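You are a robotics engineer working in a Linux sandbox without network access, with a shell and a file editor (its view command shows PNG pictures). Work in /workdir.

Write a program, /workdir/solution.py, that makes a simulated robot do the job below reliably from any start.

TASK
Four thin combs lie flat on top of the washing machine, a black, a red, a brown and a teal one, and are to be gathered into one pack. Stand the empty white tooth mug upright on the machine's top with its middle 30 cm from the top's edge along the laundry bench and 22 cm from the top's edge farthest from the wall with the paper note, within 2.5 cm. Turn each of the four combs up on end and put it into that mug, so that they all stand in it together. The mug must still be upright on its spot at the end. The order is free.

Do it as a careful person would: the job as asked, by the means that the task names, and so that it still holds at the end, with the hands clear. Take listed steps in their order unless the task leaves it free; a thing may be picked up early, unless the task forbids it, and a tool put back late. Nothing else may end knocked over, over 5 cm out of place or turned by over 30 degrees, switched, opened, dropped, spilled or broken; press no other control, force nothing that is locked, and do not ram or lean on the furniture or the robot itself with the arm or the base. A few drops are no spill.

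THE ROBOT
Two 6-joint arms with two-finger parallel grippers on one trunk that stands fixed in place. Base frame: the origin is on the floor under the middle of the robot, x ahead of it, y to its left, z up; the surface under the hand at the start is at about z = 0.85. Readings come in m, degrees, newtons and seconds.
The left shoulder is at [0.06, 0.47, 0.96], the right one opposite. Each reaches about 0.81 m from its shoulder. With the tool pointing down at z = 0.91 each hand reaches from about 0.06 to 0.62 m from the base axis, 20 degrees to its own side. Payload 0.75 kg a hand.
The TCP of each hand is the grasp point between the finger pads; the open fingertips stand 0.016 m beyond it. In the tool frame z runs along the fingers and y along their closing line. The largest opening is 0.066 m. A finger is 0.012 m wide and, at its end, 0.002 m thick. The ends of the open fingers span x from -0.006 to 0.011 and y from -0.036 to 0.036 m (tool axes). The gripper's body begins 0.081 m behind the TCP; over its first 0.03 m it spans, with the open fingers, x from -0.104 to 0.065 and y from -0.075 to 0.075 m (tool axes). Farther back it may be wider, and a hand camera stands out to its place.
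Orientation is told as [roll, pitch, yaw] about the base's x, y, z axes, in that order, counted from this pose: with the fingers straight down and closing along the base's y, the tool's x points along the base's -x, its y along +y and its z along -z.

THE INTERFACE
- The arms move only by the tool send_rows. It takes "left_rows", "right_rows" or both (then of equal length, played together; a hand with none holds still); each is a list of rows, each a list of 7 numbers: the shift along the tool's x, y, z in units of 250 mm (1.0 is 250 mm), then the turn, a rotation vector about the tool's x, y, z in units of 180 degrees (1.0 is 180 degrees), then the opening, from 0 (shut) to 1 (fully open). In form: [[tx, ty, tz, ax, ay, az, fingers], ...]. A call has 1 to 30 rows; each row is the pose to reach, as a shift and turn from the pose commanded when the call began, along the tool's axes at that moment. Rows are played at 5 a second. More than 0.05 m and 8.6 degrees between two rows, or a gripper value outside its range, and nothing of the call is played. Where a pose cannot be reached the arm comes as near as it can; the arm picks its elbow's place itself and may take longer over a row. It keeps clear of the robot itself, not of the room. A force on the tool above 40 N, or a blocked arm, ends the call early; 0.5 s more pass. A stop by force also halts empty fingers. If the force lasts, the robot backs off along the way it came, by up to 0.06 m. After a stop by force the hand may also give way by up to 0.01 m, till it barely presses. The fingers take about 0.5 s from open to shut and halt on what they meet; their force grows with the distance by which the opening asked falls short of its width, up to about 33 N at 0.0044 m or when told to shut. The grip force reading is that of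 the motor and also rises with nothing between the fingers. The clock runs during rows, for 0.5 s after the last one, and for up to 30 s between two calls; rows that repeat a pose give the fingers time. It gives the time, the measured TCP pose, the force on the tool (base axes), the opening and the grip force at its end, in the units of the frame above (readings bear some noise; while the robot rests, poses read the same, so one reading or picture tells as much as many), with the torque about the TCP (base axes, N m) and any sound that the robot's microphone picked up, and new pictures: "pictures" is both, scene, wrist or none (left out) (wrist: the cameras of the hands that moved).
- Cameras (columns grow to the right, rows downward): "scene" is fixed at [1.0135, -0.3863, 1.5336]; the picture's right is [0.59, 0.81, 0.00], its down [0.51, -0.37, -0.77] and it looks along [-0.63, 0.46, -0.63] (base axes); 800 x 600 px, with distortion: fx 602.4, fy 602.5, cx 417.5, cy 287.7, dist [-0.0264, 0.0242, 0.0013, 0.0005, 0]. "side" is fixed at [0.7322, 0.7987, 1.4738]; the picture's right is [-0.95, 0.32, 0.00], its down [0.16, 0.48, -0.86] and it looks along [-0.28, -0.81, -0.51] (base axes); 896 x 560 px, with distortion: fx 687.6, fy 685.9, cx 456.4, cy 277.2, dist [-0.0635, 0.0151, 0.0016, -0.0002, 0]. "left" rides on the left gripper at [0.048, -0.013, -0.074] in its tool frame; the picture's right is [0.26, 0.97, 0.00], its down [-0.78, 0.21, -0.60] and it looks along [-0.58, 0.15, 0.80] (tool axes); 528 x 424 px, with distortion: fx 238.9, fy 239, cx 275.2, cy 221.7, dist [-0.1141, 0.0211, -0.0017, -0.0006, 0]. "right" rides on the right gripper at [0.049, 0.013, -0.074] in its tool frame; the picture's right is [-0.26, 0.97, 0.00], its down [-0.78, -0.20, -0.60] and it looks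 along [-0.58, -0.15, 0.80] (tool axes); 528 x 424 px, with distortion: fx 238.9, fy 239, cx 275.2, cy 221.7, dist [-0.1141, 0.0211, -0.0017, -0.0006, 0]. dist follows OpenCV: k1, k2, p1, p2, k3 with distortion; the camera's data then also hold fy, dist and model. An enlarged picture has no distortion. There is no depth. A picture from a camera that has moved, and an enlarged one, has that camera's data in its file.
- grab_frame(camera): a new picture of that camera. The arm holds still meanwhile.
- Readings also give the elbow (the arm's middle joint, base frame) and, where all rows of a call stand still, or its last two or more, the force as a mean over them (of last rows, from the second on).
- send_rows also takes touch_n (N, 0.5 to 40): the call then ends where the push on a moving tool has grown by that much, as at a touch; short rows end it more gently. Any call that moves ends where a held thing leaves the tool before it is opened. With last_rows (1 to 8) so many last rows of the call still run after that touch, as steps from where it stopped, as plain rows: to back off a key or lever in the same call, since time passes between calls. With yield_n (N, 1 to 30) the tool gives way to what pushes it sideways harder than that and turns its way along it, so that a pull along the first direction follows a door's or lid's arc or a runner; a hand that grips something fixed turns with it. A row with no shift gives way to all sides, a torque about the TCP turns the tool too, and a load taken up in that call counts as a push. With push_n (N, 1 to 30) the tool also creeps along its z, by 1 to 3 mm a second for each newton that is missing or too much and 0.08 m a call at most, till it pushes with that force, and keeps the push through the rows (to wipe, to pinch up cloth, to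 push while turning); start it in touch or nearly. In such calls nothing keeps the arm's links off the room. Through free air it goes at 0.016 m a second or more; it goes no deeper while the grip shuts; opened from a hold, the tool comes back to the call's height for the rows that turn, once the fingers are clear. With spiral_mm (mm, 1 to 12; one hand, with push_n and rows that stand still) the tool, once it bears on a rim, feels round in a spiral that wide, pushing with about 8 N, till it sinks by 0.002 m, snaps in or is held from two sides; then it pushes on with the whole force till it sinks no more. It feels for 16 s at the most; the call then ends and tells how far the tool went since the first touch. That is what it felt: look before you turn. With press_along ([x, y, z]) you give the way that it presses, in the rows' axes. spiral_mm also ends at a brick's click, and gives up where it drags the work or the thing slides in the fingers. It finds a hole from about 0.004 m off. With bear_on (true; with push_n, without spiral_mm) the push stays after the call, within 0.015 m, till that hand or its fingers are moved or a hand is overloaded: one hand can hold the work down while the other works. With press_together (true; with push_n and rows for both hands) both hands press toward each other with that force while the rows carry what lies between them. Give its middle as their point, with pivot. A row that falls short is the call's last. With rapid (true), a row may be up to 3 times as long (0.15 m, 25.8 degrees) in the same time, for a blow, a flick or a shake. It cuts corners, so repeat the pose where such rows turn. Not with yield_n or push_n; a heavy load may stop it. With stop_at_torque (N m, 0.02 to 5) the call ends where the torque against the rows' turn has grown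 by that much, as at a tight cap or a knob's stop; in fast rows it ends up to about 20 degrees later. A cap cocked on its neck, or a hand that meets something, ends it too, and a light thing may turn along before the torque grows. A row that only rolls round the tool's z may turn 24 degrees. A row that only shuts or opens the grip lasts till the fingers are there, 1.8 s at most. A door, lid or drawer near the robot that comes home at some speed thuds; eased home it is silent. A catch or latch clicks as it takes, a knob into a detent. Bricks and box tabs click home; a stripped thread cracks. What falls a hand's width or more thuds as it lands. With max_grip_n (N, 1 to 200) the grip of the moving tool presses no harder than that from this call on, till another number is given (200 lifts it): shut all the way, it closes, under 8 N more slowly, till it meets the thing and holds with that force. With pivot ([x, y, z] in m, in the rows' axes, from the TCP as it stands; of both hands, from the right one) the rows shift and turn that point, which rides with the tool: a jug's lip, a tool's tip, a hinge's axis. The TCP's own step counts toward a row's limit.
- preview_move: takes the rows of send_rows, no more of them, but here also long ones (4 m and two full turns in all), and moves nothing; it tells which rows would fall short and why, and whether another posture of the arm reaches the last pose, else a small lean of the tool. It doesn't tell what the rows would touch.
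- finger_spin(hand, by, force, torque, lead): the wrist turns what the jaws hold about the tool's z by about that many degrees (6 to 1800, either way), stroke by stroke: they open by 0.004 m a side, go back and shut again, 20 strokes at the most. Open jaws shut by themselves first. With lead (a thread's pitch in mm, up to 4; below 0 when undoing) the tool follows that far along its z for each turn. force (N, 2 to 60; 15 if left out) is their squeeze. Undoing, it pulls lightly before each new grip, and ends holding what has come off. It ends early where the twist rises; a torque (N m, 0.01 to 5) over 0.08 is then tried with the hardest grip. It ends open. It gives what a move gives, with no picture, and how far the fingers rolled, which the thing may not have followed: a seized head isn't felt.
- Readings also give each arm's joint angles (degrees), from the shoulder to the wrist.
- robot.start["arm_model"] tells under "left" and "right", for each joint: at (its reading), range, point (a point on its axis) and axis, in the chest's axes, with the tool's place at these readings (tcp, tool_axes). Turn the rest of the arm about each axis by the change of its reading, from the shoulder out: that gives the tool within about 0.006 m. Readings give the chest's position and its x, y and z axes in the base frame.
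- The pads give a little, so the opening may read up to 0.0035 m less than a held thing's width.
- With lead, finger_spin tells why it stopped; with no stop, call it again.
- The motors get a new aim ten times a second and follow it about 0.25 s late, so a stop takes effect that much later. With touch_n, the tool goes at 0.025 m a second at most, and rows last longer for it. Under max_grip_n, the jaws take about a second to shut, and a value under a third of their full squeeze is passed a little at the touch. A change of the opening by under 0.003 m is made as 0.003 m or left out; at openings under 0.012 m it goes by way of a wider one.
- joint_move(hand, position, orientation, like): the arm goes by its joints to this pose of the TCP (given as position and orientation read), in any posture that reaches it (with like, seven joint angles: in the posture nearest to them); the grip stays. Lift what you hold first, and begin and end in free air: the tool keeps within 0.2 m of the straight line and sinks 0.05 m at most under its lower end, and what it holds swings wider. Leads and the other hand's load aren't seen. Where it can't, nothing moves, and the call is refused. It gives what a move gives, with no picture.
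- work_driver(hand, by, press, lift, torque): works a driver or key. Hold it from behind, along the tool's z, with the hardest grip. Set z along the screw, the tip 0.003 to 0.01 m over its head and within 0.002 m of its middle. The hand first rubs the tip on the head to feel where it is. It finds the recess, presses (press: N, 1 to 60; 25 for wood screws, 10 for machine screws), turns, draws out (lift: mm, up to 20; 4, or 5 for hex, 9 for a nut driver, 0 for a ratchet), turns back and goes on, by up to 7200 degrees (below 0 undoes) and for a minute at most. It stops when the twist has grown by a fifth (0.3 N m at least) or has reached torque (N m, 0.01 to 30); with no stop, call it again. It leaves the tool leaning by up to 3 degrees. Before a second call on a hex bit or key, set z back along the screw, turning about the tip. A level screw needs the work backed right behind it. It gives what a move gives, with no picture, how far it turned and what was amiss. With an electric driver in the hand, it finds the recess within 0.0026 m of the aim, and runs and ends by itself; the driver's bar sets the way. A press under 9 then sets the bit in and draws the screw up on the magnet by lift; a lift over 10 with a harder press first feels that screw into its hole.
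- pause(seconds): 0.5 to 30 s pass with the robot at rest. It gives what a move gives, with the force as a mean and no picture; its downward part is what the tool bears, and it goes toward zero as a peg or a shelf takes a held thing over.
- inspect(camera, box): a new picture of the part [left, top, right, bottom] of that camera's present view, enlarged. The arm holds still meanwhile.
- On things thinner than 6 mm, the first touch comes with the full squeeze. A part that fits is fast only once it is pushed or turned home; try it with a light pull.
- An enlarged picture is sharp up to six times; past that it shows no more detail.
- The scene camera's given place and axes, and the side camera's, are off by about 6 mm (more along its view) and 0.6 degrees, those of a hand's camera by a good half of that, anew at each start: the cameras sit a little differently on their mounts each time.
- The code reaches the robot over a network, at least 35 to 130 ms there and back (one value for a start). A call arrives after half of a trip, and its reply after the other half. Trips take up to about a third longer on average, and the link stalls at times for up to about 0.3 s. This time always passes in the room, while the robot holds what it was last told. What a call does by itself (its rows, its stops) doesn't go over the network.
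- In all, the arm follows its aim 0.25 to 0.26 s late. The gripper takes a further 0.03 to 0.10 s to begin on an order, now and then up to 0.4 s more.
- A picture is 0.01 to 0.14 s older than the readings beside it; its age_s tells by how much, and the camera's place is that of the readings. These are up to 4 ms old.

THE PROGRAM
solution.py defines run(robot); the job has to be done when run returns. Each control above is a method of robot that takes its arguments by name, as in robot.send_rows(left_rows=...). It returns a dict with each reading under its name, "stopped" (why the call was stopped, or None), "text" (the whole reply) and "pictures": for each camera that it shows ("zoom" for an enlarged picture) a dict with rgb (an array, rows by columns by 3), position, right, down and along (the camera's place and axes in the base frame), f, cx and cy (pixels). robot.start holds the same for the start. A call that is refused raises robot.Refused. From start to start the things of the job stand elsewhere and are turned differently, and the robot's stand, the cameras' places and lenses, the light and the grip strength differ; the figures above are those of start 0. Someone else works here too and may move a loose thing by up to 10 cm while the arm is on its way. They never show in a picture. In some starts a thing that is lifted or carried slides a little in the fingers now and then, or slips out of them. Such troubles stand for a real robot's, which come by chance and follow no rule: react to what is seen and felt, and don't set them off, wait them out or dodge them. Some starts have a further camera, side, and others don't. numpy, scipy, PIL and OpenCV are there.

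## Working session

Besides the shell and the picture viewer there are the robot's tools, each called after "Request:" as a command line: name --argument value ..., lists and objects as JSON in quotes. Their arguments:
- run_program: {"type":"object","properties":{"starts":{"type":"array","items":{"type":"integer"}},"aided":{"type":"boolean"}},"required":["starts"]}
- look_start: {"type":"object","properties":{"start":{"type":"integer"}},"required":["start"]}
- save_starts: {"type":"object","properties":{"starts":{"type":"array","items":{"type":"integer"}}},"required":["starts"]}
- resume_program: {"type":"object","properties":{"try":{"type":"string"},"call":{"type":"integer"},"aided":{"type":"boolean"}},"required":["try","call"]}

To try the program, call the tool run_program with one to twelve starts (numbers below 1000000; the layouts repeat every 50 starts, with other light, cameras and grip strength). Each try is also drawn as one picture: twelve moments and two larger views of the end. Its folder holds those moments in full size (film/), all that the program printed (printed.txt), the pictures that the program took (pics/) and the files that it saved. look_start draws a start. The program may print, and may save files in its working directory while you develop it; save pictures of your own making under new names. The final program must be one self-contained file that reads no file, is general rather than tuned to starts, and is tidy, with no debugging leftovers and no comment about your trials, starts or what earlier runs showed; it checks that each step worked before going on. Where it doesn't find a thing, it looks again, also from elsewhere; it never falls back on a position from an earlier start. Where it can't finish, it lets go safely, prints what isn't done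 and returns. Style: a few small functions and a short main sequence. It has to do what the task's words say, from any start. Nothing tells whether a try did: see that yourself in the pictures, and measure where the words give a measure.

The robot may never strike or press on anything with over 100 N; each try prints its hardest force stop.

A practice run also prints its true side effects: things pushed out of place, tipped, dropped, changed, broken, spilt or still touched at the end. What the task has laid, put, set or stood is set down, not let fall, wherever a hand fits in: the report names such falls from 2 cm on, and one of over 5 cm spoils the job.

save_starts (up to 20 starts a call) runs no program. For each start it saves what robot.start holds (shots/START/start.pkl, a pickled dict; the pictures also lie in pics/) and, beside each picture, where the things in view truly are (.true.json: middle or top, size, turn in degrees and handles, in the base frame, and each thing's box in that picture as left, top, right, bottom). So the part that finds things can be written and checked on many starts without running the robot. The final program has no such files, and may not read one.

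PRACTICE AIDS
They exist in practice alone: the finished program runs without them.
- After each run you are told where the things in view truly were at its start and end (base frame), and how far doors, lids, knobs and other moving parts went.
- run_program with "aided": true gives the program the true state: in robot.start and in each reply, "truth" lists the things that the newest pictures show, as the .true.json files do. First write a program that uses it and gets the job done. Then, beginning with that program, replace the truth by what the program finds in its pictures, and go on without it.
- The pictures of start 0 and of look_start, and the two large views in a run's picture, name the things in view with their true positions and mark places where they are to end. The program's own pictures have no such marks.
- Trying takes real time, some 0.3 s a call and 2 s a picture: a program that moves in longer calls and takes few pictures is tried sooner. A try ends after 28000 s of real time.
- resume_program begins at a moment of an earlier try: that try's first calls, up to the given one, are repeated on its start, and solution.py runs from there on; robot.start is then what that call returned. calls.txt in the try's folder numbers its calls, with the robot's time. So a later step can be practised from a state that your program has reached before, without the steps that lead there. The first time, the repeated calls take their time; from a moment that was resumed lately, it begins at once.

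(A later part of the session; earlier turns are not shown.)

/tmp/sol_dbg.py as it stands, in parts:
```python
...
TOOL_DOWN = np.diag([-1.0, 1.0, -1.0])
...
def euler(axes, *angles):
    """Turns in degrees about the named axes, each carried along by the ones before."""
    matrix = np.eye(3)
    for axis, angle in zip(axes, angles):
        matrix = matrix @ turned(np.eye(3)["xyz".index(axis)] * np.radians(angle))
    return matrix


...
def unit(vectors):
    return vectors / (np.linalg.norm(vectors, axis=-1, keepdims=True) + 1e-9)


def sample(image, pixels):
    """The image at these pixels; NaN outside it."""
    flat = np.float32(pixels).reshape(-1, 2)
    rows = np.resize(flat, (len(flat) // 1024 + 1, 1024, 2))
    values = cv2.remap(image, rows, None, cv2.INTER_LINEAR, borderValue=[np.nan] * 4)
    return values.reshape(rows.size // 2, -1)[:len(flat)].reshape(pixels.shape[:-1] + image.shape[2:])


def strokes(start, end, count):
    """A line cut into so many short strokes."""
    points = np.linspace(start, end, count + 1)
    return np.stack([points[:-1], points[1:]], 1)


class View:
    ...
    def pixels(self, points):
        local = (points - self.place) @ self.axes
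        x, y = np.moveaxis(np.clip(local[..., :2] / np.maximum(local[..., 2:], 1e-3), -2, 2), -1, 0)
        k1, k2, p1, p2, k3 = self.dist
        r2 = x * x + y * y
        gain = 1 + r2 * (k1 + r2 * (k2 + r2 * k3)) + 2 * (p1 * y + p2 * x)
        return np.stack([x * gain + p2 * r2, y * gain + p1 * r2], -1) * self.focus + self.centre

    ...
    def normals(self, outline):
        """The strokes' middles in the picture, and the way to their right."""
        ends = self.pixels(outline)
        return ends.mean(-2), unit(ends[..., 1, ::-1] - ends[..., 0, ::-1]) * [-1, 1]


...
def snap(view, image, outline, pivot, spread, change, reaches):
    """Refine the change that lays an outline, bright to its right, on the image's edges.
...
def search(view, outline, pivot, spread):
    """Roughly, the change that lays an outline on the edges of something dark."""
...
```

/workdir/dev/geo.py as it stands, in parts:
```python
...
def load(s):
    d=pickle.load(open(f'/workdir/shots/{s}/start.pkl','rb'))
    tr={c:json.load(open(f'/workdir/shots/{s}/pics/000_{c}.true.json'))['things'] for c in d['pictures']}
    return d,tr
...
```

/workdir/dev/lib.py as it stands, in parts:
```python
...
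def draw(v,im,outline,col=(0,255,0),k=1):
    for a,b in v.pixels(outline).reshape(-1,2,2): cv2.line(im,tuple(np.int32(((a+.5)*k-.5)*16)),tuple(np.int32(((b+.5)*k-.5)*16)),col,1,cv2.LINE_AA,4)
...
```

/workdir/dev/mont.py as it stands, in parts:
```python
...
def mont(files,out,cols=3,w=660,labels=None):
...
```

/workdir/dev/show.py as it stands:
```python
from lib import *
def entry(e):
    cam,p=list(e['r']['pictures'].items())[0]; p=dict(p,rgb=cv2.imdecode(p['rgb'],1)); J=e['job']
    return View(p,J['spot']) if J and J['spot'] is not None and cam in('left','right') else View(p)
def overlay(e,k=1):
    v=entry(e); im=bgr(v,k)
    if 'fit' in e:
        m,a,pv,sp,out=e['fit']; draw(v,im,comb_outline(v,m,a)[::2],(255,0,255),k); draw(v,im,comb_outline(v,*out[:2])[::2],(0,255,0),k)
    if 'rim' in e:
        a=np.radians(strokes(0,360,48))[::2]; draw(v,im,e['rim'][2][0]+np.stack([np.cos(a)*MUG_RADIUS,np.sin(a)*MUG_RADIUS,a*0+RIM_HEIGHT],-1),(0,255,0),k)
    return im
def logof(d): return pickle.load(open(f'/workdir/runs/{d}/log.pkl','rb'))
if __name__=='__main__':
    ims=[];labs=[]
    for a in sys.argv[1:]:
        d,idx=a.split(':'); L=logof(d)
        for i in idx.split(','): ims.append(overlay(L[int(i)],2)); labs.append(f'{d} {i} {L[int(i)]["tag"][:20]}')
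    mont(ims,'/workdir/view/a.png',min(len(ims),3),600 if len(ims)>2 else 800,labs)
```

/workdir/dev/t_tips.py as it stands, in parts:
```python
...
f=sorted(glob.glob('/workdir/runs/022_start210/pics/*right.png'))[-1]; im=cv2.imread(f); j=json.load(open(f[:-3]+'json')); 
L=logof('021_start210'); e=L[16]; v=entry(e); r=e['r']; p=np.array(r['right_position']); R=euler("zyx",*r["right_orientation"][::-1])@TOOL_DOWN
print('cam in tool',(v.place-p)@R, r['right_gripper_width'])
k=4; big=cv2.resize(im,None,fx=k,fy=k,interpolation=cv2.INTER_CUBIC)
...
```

View /workdir/view/a.png

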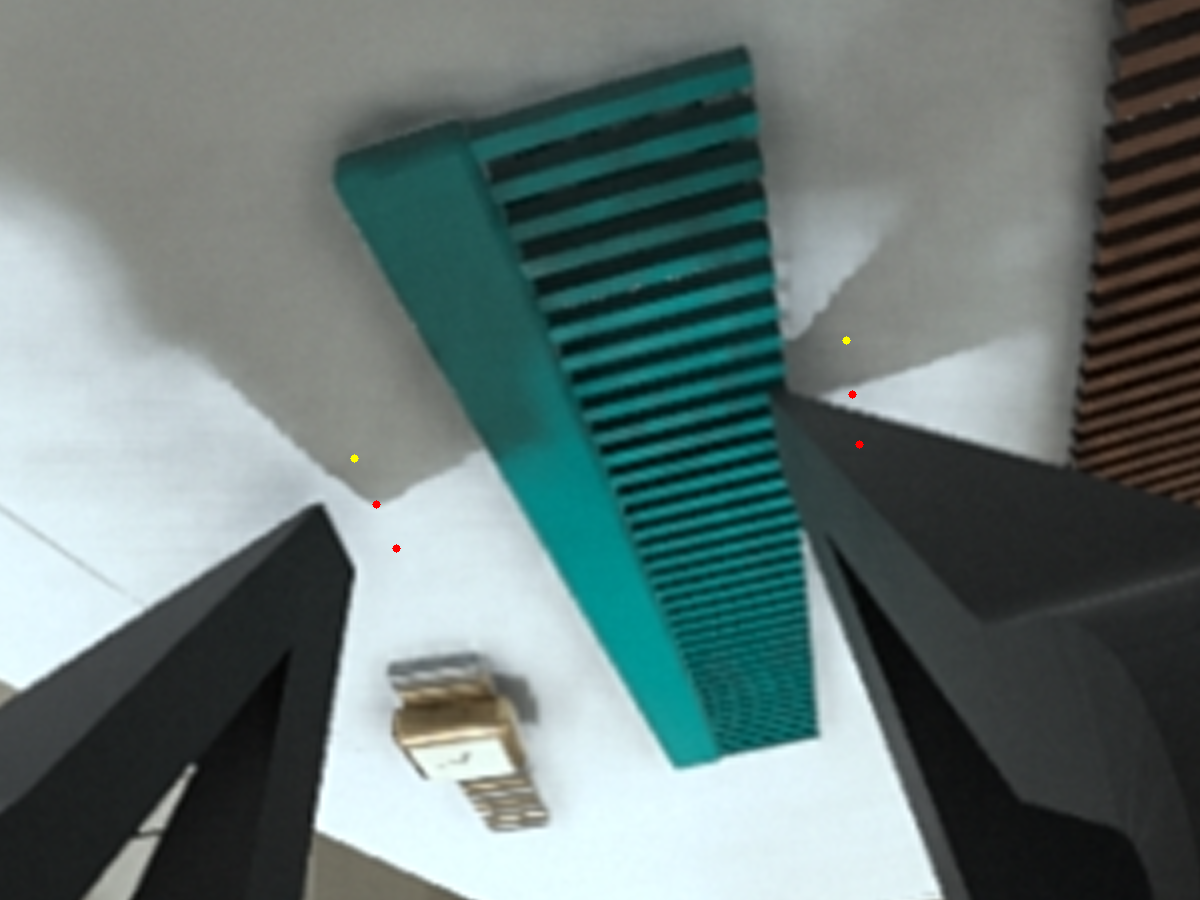

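```bash
cd /workdir/dev && cat > t_finger.py <<'E'
from show import *
import glob
cv2.setNumThreads(1)
def tool(e):
    r=e['r']; h=list(r['pictures'])[0]
    return h,np.array(r[h+'_position']),euler("zyx",*r[h+"_orientation"][::-1])@TOOL_DOWN,r[h+'_gripper_width']
def tview(e):
    v=entry(e); h,p,R,w=tool(e); v.place,v.axes=(v.place-p)@R,R.T@v.axes; return v,w
def model(m): return np.array([[m[0],m[1],-0.012],[m[2],m[3],m[6]],[m[4],m[7],m[6]],[m[5],m[8],-0.012]])
def outline(F,w):
    one=np.vstack([strokes(a,b,n) for a,b,n in zip(F,F[1:],(10,4,10))])+[0,w/2,0]
    return np.vstack([one,one[:,::-1]*[1,-1,1]])
def edges(v,o,reach=4):
    mid,n=v.normals(o); off=np.arange(-reach-1,reach+1.1,0.25); pr=sample(v.white,mid[:,None]+off[:,None]*n[:,None])
    sl=np.nan_to_num(pr[:,8:]-pr[:,:-8]); pk=sl.max(1,keepdims=True); wt=np.maximum(sl-0.8*pk,0)+1e-9
    return mid+n*(wt@off[4:-4]/wt.sum(1))[:,None],n,np.clip(pk[:,0]/0.1-0.3,0,1)
SP=np.r_[0.004,0.004,0.004,[1e-4]*3]
if __name__=='__main__':
    v,w=tview(logof('021_start210')[16])
    L=np.array([[125,256],[205,201],[213.5,217.5],[200.7,300]])-0.4; Rr=np.array([[425,199],[320.5,172.5],[321,191],[361,300]])-0.4
    def res(x):
        F=model(x[:9]); out=[]
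        for s,P in((-1,L),(1,Rr)):
            u=v.pixels((F+[0,w/2,0])*[1,s,1]+x[9:]); out+=[*(u[1]-P[1]),*(u[2]-P[2])*(0.3 if s>0 else 1)]
            for a,b in((0,1),(3,2)): d=unit(P[a]-P[b]); out+=[(u[a]-P[b])@[d[1],-d[0]]]
        return np.r_[out,(x[6]-0.016)*3000,x[7]*3000,x[8]*3000,(x[2]+x[4])*3000,x[9:]*20,(x[0]+x[5])*1000]
    x=least_squares(res,np.r_[0.008,0.012,0.004,0.001,-0.004,-0.008,0.016,0,0,0,0,0],x_scale=0.001).x; m=x[:9]; print('first',1000*x)
    o=outline(model(m),w)+x[9:]; mid,n=v.normals(o); print('bright to the right',np.nanmean(sample(v.white,mid+3*n)-sample(v.white,mid-3*n)))
    V=[]
    for d in sorted(glob.glob('/workdir/runs/01[3679]*')+glob.glob('/workdir/runs/021*')):
        d=d.split('/')[-1]; seen=set()
        for i,e in enumerate(logof(d)):
            if 'fit' in e and 'pinch' in e['tag'] and e['fit'][3][0]>0.01 and tool(e)[0] not in seen: seen.add(tool(e)[0]); V.append((d,i,tool(e)[0],*tview(e)))
    pickle.dump((m,V),open('/tmp/fing.pkl','wb')); print(len(V))
E
python t_finger.py
```

```text
first [ 8.77  15.944  4.891 -0.103 -4.797 -9.621 15.977  0.032 -0.012 -3.841 -6.417  1.669]
bright to the right 0.6524337
70
```

```bash
cd /workdir/dev && cat > t_finger2.py <<'E'
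from t_finger import *
m,V=pickle.load(open('/tmp/fing.pkl','rb')); Z=np.zeros(3)
T=np.array([search(v,outline(model(m),w),Z,SP) for *_,v,w in V])
for it in range(4):
    T,S=map(np.array,zip(*[snap(v,v.white,outline(model(m),w),Z,SP,t,(5,3,2)) for (*_,v,w),t in zip(V,T)]))
    E=[edges(v,outline(model(m),w)+t[:3],3) for (*_,v,w),t in zip(V,T)]
    def res(x):
        F=model(x[:9]); t=x[9:].reshape(-1,3)
        out=[tr*((v.normals(outline(F,w)+ti)[0]-e)*n).sum(1) for (*_,v,w),ti,(e,n,tr) in zip(V,t,E)]
        return np.r_[np.concatenate(out),t.ravel()/0.02,t.mean(0)*2e4,(x[7]-x[8])*2e4]
    from scipy.sparse import lil_matrix
    n=len(V); J=lil_matrix((n*48+3*n+4,9+3*n)); J[:,:9]=1; J[-4:,:]=0; J[-1,7:9]=1
    for i in range(n): J[i*48:(i+1)*48,9+3*i:12+3*i]=1
    for k in range(3*n): J[n*48+k,9+k]=1; J[n*51+k%3,9+k]=1
    x=least_squares(res,np.r_[m,T[:,:3].ravel()],x_scale=0.001,loss='soft_l1',f_scale=0.5,max_nfev=8).x; m=x[:9]; T[:,:3]=x[9:].reshape(-1,3)
    print(it,np.round(1000*model(m),1).tolist(),'share',np.percentile(S,[0,10,50,100]).round(2),'sd',1000*T[:,:3].std(0),flush=True)
pickle.dump((m,T,S),open('/tmp/fing2.pkl','wb'))
o=np.argsort(-abs(T[:,1]))
for i in o[:12]: print(V[i][:3],1000*T[i,:3],'%.2f'%S[i])
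ims=[];labs=[]
for i in list(np.argsort(S)[:4])+list(o[:2]):
    v,w=V[i][3:]; im=bgr(v,3); draw(v,im,outline(model(m),w),(255,0,255),3); draw(v,im,outline(model(m),w)+T[i,:3],(0,255,0),3); ims.append(im[350:1050,350:1350]); labs.append(f'{V[i][:3]} {S[i]:.2f}')
mont(ims,'/workdir/view/a.png',3,600,labs)
E
OMP_NUM_THREADS=1 timeout 560 python t_finger2.py
```

```text
0 [[10.9, 14.7, -12.0], [6.3, -0.1, 15.4], [-3.8, -0.2, 15.4], [-12.4, 1.7, -12.0]] share [0.56 0.67 0.76 0.9 ] sd [2.951 2.656 3.224]
1 [[16.9, 4.8, -12.0], [14.3, -3.6, 3.4], [5.4, -3.6, 3.4], [-0.3, -2.0, -12.0]] share [0.65 0.81 0.91 1.  ] sd [2.578 2.922 2.842]
2 [[20.0, -4.4, -12.0], [19.8, -7.1, -8.9], [12.3, -7.2, -8.9], [11.5, -7.1, -12.0]] share [0.65 0.79 0.91 1.  ] sd [2.197 4.061 2.433]
3 [[21.5, -9.3, -12.0], [22.2, -8.8, -14.5], [15.5, -8.9, -14.5], [15.9, -8.9, -12.0]] share [0.48 0.63 0.98 1.  ] sd [2.039 4.707 2.194]
('016_start32', 11, 'right') [ 2.218  7.778 -3.189] 1.00
('013_start17', 7, 'right') [-1.077  7.587 -4.598] 0.90
('013_start19', 11, 'right') [-2.365  7.413 -2.308] 0.90
('019_start44', 7, 'left') [-0.118 -6.92   1.905] 0.90
('019_start45', 23, 'right') [-4.913  6.759  2.1  ] 1.00
('013_start20', 7, 'right') [-1.57   6.671  0.929] 0.89
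('016_start31', 23, 'left') [ 3.982 -6.643 -0.697] 1.00
('019_start49', 7, 'left') [-2.302 -6.61   2.434] 0.99
('017_start38', 7, 'right') [-2.575  6.522 -1.261] 0.62
('017_start39', 23, 'right') [-0.254  6.306  2.043] 0.52
('016_start25', 23, 'left') [ 0.063 -6.299 -0.676] 0.93
('016_start23', 23, 'left') [-0.72  -6.264  0.486] 0.61
```

View /workdir/view/a.png

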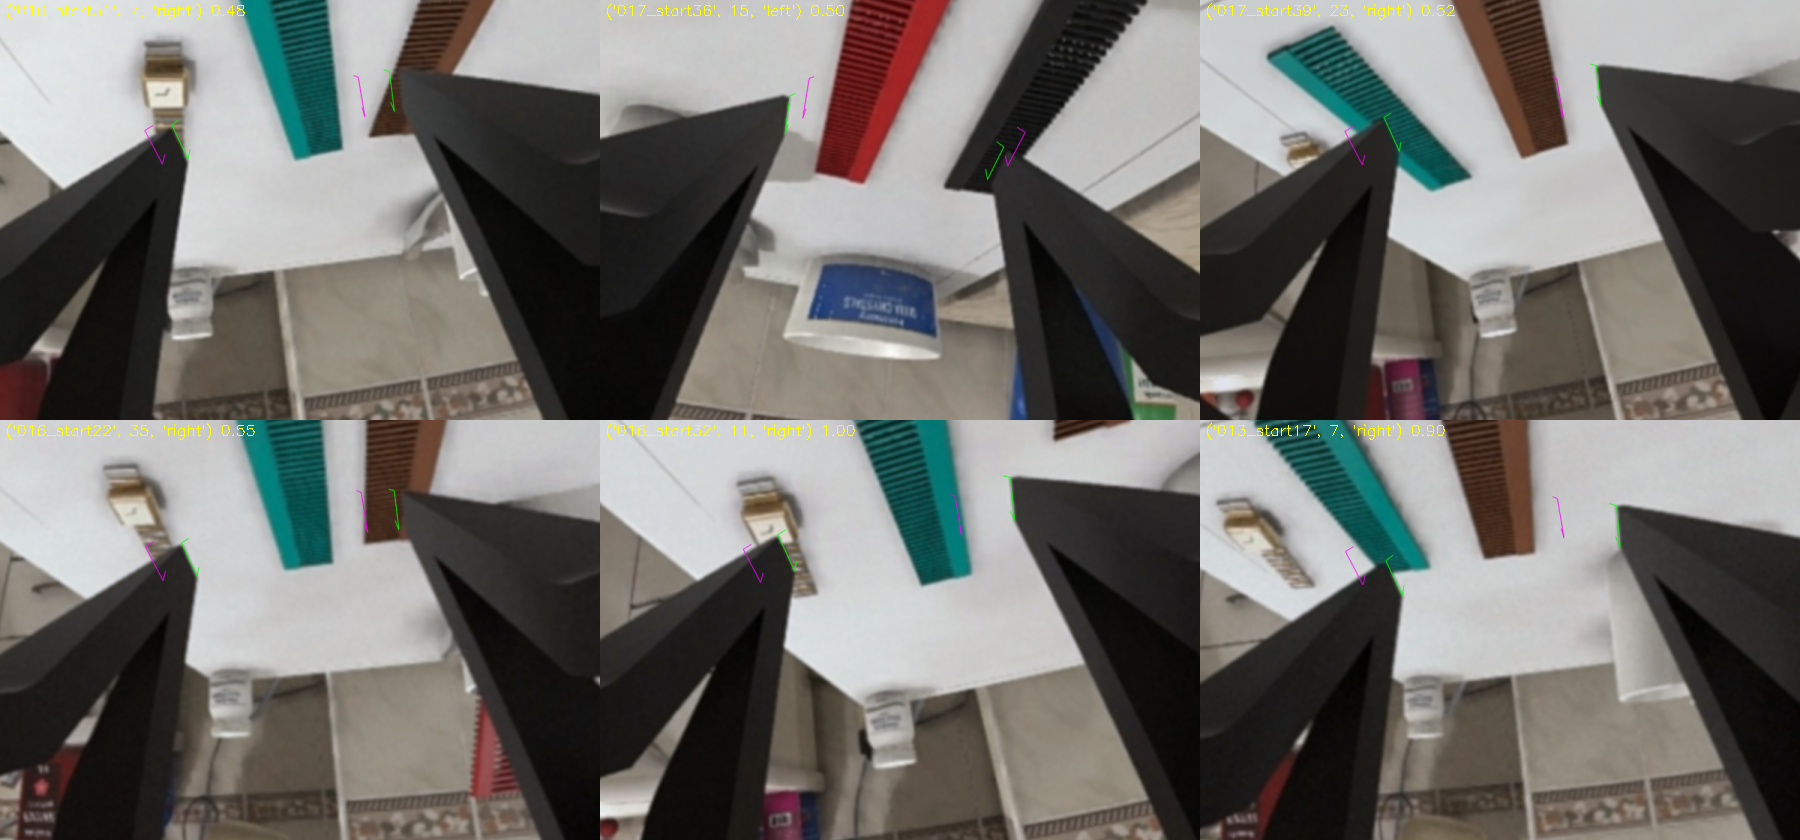

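```bash
cd /workdir/dev && cat > t_finger2.py <<'E'
from t_finger import *
_,V=pickle.load(open('/tmp/fing.pkl','rb')); Z=np.zeros(3)
full=lambda a:np.r_[a[0],a[1],a[2],a[3],a[4],a[5],0.016,0,0]
m=np.array([8.77,15.9,4.9,0,-4.8,-9.6])/1000
for it in range(5):
    if it in (0,2): T=np.array([search(v,outline(model(full(m)),w),Z,SP) for *_,v,w in V])
    T,S=map(np.array,zip(*[snap(v,v.white,outline(model(full(m)),w),Z,SP,t,(5,3,2)) for (*_,v,w),t in zip(V,T)]))
    E=[edges(v,outline(model(full(m)),w)+t[:3],4 if it<2 else 2) for (*_,v,w),t in zip(V,T)]
    def res(x):
        F=model(full(x[:6])); t=x[6:].reshape(-1,3)
        out=[tr*((v.normals(outline(F,w)+ti)[0]-e)*n).sum(1) for (*_,v,w),ti,(e,n,tr) in zip(V,t,E)]
        return np.r_[np.concatenate(out),t.ravel()/0.02,t[:,0].mean()*2e4]
    x=least_squares(res,np.r_[m,T[:,:3].ravel()],x_scale=0.001,loss='soft_l1',f_scale=0.5,max_nfev=6).x; m=x[:6]; T[:,:3]=x[6:].reshape(-1,3)
    print(it,np.round(1000*model(full(m)),1).tolist(),'share',np.percentile(S,[0,10,50,100]).round(2),'sd',1000*T[:,:3].std(0),flush=True)
for h in ('left','right'): print(h,'mean',1000*T[[v[2]==h for v in V],:3].mean(0))
m=full(m); pickle.dump((m,T,S),open('/tmp/fing2.pkl','wb'))
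o=np.argsort(-abs(T[:,1]))
for i in o[:8]: print(V[i][:3],1000*T[i,:3],'%.2f'%S[i])
ims=[];labs=[]
for i in list(np.argsort(S)[:4])+list(o[:2]):
    v,w=V[i][3:]; im=bgr(v,3); draw(v,im,outline(model(m),w),(255,0,255),3); draw(v,im,outline(model(m),w)+T[i,:3],(0,255,0),3); ims.append(im[350:1050,350:1350]); labs.append(f'{V[i][:3]} {S[i]:.2f}')
mont(ims,'/workdir/view/a.png',3,600,labs)
E
OMP_NUM_THREADS=1 timeout 570 python t_finger2.py
```

```text
0 [[15.2, 13.2, -12.0], [10.1, -0.6, 16.0], [-0.6, 0.0, 16.0], [-5.4, 0.0, -12.0]] share [0.54 0.63 0.77 0.9 ] sd [2.888 2.654 3.194]
1 [[15.1, 13.1, -12.0], [10.0, -0.8, 16.0], [-1.0, 0.0, 16.0], [-5.7, 0.0, -12.0]] share [0.63 0.7  0.83 0.96] sd [2.879 2.646 3.177]
2 [[14.9, 13.2, -12.0], [9.8, -0.8, 16.0], [-1.3, 0.0, 16.0], [-5.9, 0.0, -12.0]] share [0.63 0.71 0.82 0.94] sd [2.867 2.625 3.137]
3 [[14.8, 13.2, -12.0], [9.7, -0.8, 16.0], [-1.4, 0.0, 16.0], [-6.0, 0.0, -12.0]] share [0.63 0.71 0.83 0.94] sd [2.867 2.625 3.135]
4 [[14.9, 13.2, -12.0], [9.7, -0.8, 16.0], [-1.3, 0.0, 16.0], [-5.9, 0.0, -12.0]] share [0.63 0.71 0.83 0.94] sd [2.866 2.625 3.133]
left mean [ 0.147 -0.423 -1.019]
right mean [-0.147  0.545 -2.265]
('021_start210', 15, 'right') [-8.444 -7.052  3.59 ] 0.76
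('019_start43', 27, 'left') [-0.356  5.493  0.808] 0.72
('016_start32', 11, 'right') [ 3.278  5.158 -5.77 ] 0.94
('013_start17', 7, 'right') [-1.658  5.007 -7.884] 0.90
('017_start33', 35, 'right') [-0.49  -4.905 -0.576] 0.71
('013_start19', 11, 'right') [-3.081  4.67  -4.798] 0.80
('019_start41', 7, 'right') [ 6.096 -4.583 -8.003] 0.79
('019_start40', 19, 'left') [ 1.259  4.238 -5.921] 0.66
```

View /workdir/view/a.png

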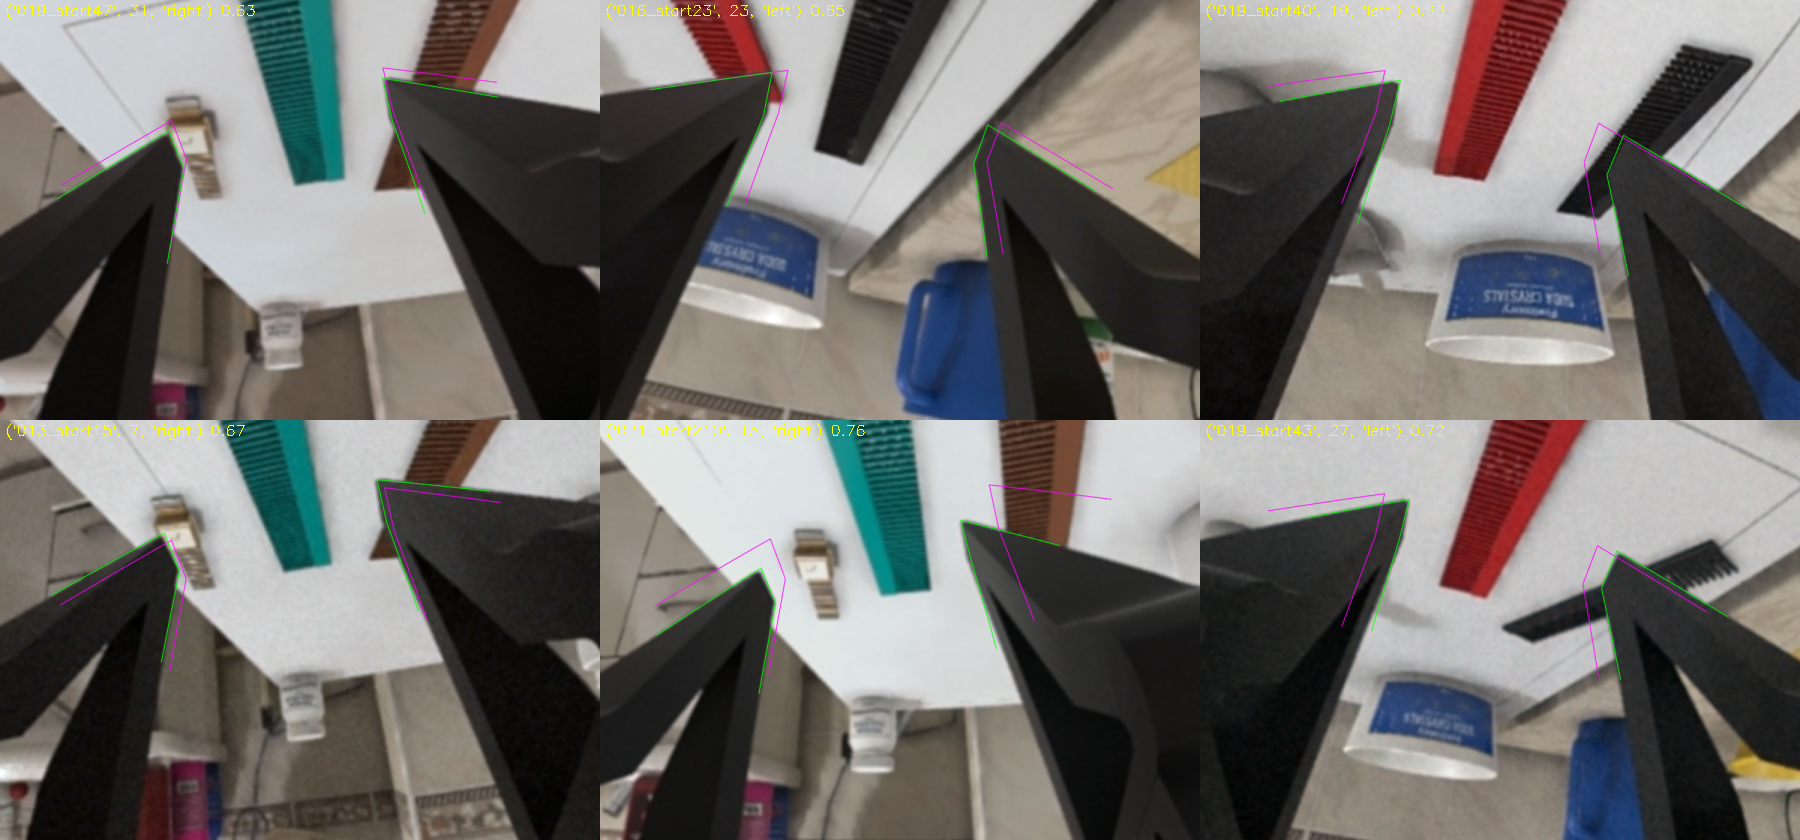

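```bash
cd /workdir/dev && cat > t_finger3.py <<'E'
from t_finger import *
_,V=pickle.load(open('/tmp/fing.pkl','rb')); Z=np.zeros(3); m,T,S=pickle.load(open('/tmp/fing2.pkl','rb'))
full=lambda a:np.r_[a[:6],0.016,a[6],a[7]]
m=np.r_[m[:6],0,0]
for it in range(3):
    T,S=map(np.array,zip(*[snap(v,v.white,outline(model(full(m)),w),Z,SP,t,(3,2)) for (*_,v,w),t in zip(V,T)]))
    E=[edges(v,outline(model(full(m)),w)+t[:3],3) for (*_,v,w),t in zip(V,T)]
    def res(x):
        F=model(full(x[:8])); t=x[8:].reshape(-1,3)
        out=[tr*((v.normals(outline(F,w)+ti)[0]-e)*n).sum(1) for (*_,v,w),ti,(e,n,tr) in zip(V,t,E)]
        return np.r_[np.concatenate(out),t.ravel()/0.02,np.repeat(t[:,[0,2]].mean(0)*1000,200)]
    x=least_squares(res,np.r_[m,T[:,:3].ravel()],x_scale=0.001,loss='soft_l1',f_scale=0.5,max_nfev=10).x; m=x[:8]; T[:,:3]=x[8:].reshape(-1,3)
    print(it,np.round(1000*model(full(m)),1).tolist(),'share',np.percentile(S,[0,10,50,100]).round(2),'sd',1000*T[:,:3].std(0),flush=True)
for h in ('left','right'): print(h,'mean',1000*T[[v[2]==h for v in V],:3].mean(0))
E
OMP_NUM_THREADS=1 timeout 570 python t_finger3.py
```

```text
0 [[13.7, 15.1, -12.0], [8.9, -0.0, 16.0], [-1.2, -0.1, 16.0], [-10.5, 2.2, -12.0]] share [0.64 0.71 0.83 0.94] sd [2.964 2.655 3.249]
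1 [[13.6, 15.1, -12.0], [9.0, 0.0, 16.0], [-1.3, -0.1, 16.0], [-11.4, 2.6, -12.0]] share [0.62 0.81 0.91 1.  ] sd [2.967 2.658 3.257]
2 [[13.6, 15.1, -12.0], [9.0, 0.0, 16.0], [-1.3, -0.1, 16.0], [-11.4, 2.6, -12.0]] share [0.63 0.81 0.91 1.  ] sd [2.968 2.659 3.255]
left mean [0.159 0.029 0.591]
right mean [-0.159  0.069 -0.591]
```

```bash
cd /workdir; ls dev; wc -l dev/p_*.py; cat dev/build.sh; cat dev/p_motion.py
```

```text
brief.py
build.sh
camerr.py
clean_v1.py
cols.pkl
comb.npz
corner.npy
dbg.py
e1.py
e2.py
e3.py
e4.py
e5.py
e6.py
exp_base.py
exp_util.py
geo.py
kin.py
lib.py
mont.py
p_motion.bak
p_motion.py
p_task.bak
p_task.py
p_vision.py
plot.py
rect.py
show.py
stats.py
summ.py
t_back.py
t_bare.py
t_bare2.py
t_col.py
t_col2.py
t_col3.py
t_col4.py
t_comb.py
t_corner.py
t_corner2.py
t_finger.py
t_finger2.py
t_finger3.py
t_fit.py
t_fit2.py
t_fit3.py
t_fit4.py
t_full.py
t_hand.py
t_lag.py
t_lag2.py
t_lag3.py
t_margin.py
t_mug.py
t_mug2.py
t_plan.py
t_plan2.py
t_rim.py
t_rim2.py
t_rim3.py
t_rim4.py
t_rim5.py
t_rim6.py
t_roll.py
t_slide.py
t_stats2.py
t_stuck.py
t_tips.py
t_wrist.py
verdict.py
  204 dev/p_motion.py
  383 dev/p_task.py
  272 dev/p_vision.py
  859 total
cd /workdir/dev; cat p_motion.py p_vision.py p_task.py > ../solution.py; [ "$1" = dbg ] && cat dbg.py >> ../solution.py; python -c "import ast;ast.parse(open('/workdir/solution.py').read())"; wc -l ../solution.py
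"""Stand the tooth mug on its spot on the washing machine and put the four combs into it."""
from collections import namedtuple
from itertools import product

import cv2
import numpy as np
from scipy.optimize import least_squares
from scipy.spatial.transform import Rotation

UP = np.array([0.0, 0.0, 1.0])
TOOL_DOWN = np.diag([-1.0, 1.0, -1.0])
TOOL_AHEAD = np.array([[0.0, 0.0, 1.0], [0.0, 1.0, 0.0], [-1.0, 0.0, 0.0]])
MAX_OPENING = 0.066
LOW_Z, SAFE_Z = 0.98, 1.07


class Setback(Exception):
    """A step did not work; the job goes on from a fresh look."""


def turned(rotvec):
    return cv2.Rodrigues(np.asarray(rotvec, float))[0]


def euler(axes, *angles):
    """Turns in degrees about the named axes, each carried along by the ones before."""
    matrix = np.eye(3)
    for axis, angle in zip(axes, angles):
        matrix = matrix @ turned(np.eye(3)["xyz".index(axis)] * np.radians(angle))
    return matrix


def rotvec(matrix):
    return Rotation.from_matrix(matrix).as_rotvec()


def along(heading):
    return euler("z", heading)[:, 0]


def bearing(vector):
    return np.degrees(np.arctan2(vector[1], vector[0]))


def gap(a, b):
    """Distance seen from above."""
    return np.linalg.norm((a - b)[..., :2], axis=-1)


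def tool_axes(heading, tilt, rolled=False):
    """Fingers swung from straight down by tilt toward heading; rolled puts the camera on top."""
    return euler("zy", heading, -tilt) @ TOOL_DOWN @ euler("z", 180 * rolled)


def between(a, b, t):
    """The pose at this share of the straight way from pose a to pose b."""
    return a[0] + t * (b[0] - a[0]), a[1] @ turned(t * rotvec(a[1].T @ b[1]))


# ---------------------------------------------------------------- moving

class Arm:
    """One arm, moved by its joints with their friction lag fed forward."""

    def __init__(self, robot, hand):
        self.robot, self.hand = robot, hand
        self.side = 1 if hand == "left" else -1
        model = robot.start["arm_model"][hand]
        points = np.array(model["point"] + [model["tcp"]])[[1, 3, 5, 7]]
        self.shoulder = points[0] + robot.start["chest position"]
        self.links = np.linalg.norm(np.diff(points, axis=0), axis=1)
        self.lag = np.array([[-0.12, -1.6, -0.57, -0.15, -0.35, -0.2], [0.12, -0.73, 0.41, 0.15, 0.25, 0.2]])
        self.opening, self.trail = MAX_OPENING, []
        self.read(robot.start)
        self.command = self.p, self.R

    def read(self, reply):
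        self.p = np.array(reply[self.hand + "_position"])
        self.R = euler("zyx", *reply[self.hand + "_orientation"][::-1]) @ TOOL_DOWN
        self.width = reply[self.hand + "_gripper_width"]
        self.q = self.joints(self.p, self.R)

    def joints(self, p, R):
        """Azimuth, upper arm's elevation, elbow's bend and the three wrist angles."""
        upper, fore, hand = self.links
        wrist = p - hand * R[:, 2] - self.shoulder
        far = min(np.linalg.norm(wrist), upper + fore - 1e-4)
        rise = np.degrees(np.arctan2(wrist[2], np.hypot(*wrist[:2]))
                          + np.arccos((far ** 2 + upper ** 2 - fore ** 2) / (2 * far * upper)))
        bend = np.degrees(np.arccos((far ** 2 - upper ** 2 - fore ** 2) / (2 * upper * fore)))
        rest = euler("zy", bearing(wrist), bend - rise).T @ R @ TOOL_AHEAD.T
        hand = np.arctan2(rest[1, 0], -rest[2, 0]), np.arccos(rest[0, 0]), np.arctan2(rest[0, 1], rest[0, 2])
        return np.r_[bearing(wrist), rise, bend, np.degrees(hand)]

    def pose(self, q):
        upper, fore = euler("zy", q[0], -q[1]), euler("zy", q[0], q[2] - q[1])
        R = fore @ euler("xyx", *q[3:]) @ TOOL_AHEAD
        return self.shoulder + np.c_[upper[:, 0], fore[:, 0], R[:, 2]] @ self.links, R

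    def slack(self, p, R):
        """Degrees that the pose lies inside the joints' comfortable range."""
        q = self.joints(p, R)
        return min(q[2] - 16, 140 - q[2], 130 - abs(q[3]), q[4] - 8, 122 - q[4], 172 - abs(q[5]))

    def above(self, p, R, height=SAFE_Z):
        """The place at this height over p, or as near to it as the arm comfortably gets."""
        outward = along(bearing(p - R[:, 2] * self.links[2] - self.shoulder))
        places = [np.r_[p[:2], height] + shift * outward for shift in sorted(np.arange(-0.14, 0.1, 0.02), key=abs)]
        return max(places, key=lambda place: min(self.slack(place, R), 8))

    def play(self, poses, opening):
        p0, R0 = self.command
        rows = [[*map(float, R0.T @ (p - p0) / 0.25), *map(float, rotvec(R0.T @ R) / np.pi),
                 float(opening / MAX_OPENING)] for p, R in poses]
        reply = self.robot.send_rows(**{self.hand + "_rows": rows}, pictures="none")
        self.read(reply)
        self.opening, self.command = opening, poses[-1]
        astray = (np.linalg.norm(self.p - self.command[0]) > 0.04
                  or np.linalg.norm(rotvec(self.R.T @ self.command[1])) > 0.12)
        if reply["stopped"] or astray:
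            self.command = self.p, self.R
            raise Setback(f"the {self.hand} arm did not get there: {reply['stopped'] or 'it fell short'}")

    def sag(self, q, rising):
        """The part of the joints' lag that grows with the weight on the shoulder and on the forearm's roll."""
        p, R = self.pose(q)
        weight = p - 0.1 * R[:, 2] - self.shoulder
        twist = np.cross(R[:, 2], UP) @ euler("zy", q[0], q[2] - q[1])[:, 0]
        return np.array([0, weight @ along(q[0]) * (4.8 if rising else 1.9), 0, 0.66 * twist, 0, 0])

    def move(self, p, R, step=0.015, opening=None, straight=True):
        """Go to a pose, straight or joint by joint, in rows of this step."""
        def on_way(t):
            if straight:
                return self.joints(*between((self.p, self.R), (p, R), t))
            return self.q + t * (self.joints(p, R) - self.q)

        fine = [self.pose(on_way(t)) for t in np.linspace(0, 1, 17)]
        count = max(max(np.linalg.norm(b[0] - a[0]) / step, np.linalg.norm(rotvec(a[1].T @ b[1])) / 0.1)
                    for a, b in zip(fine, fine[1:]))
        path = np.array([on_way(t) for t in np.linspace(0, 1, int(16 * count) + 2)])
        rate = np.gradient(path, axis=0) * (len(path) - 1)
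        way = (rate > 0).astype(int)
        lag = self.lag[way, range(6)] + [self.sag(q, rising) for q, rising in zip(path, way[:, 1])]
        aims = path + np.where(abs(rate) > 0.04, lag, self.joints(*self.command) - self.q)
        if self.trail:
            self.trail.append((self.p, self.R, straight))
        for first in range(0, len(aims), 30):
            self.play([self.pose(q) for q in aims[first:first + 30]], self.opening if opening is None else opening)
        self.lag[way[-1], range(6)] += 0.25 * np.clip(path[-1] - self.q, -0.8, 0.8) * (abs(rate[-1]) > 0.5)

    def swing(self, p, R, opening=None):
        """A long move through free air."""
        self.move(p, R, 0.03, opening, straight=False)

    def settle(self, p, R):
        """Go straight to a pose, and make up for what is missing of it."""
        for _ in range(3):
            self.move(p, R)
            if np.linalg.norm(self.p - p) < 0.003:
                return

    def touch_down(self, p, R, doubt=0.014):
        """Come down on p from above, and end bearing lightly on whatever holds the hand up near it."""
        self.move(p + doubt * UP, R)
        heights = []
        while self.p[2] > p[2] - 0.018:
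            self.play([(self.command[0] - 0.0025 * UP, self.command[1])], self.opening)
            heights.append(self.p[2])
            patience = 3 if self.p[2] < p[2] + 0.012 else 5
            if len(heights) >= patience and heights[-patience] - heights[-1] < 0.0014:
                break
        self.play([(self.command[0] + 0.003 * UP, self.command[1])], self.opening)

    def take(self, thinnest, thickest):
        """Shut the fingers, and from then on remember the way back."""
        self.trail = [(self.p, self.R, True)]
        self.play([self.command] * 3, 0)
        if not thinnest < self.width < thickest:
            raise Setback(f"the {self.hand} fingers shut to {1000 * self.width:.0f} mm")

    def release(self, opening):
        self.play([self.command] * 3, opening)
        self.trail = []

    def park(self):
        """Put back what is still held, rise, and get out of the cameras' way."""
        way_back, self.trail = self.trail, []
        if way_back and self.width > 0.001:
            for p, R, straight in way_back[::-1]:
                if gap(p, way_back[0][0]) > 0.005 or p[2] > way_back[0][0][2] + 0.01:
                    self.move(p, R, straight=straight)
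            self.touch_down(*way_back[0][:2])
            self.release(min(self.width + 0.02, MAX_OPENING))
        rest = np.array([0.17, 0.25 * self.side, 1.12])
        if self.p[2] < LOW_Z:
            self.move(self.p + 0.03 * UP, self.R)
        if self.p[2] < SAFE_Z - 0.02:
            self.move(self.above(self.p, self.R), self.R)
        if np.linalg.norm(self.p - rest) > 0.03:
            self.swing(rest, tool_axes(-60 * self.side, 15), MAX_OPENING)

    def look(self, around):
        return View(self.robot.grab_frame(camera=self.hand)["pictures"][self.hand], around)
```

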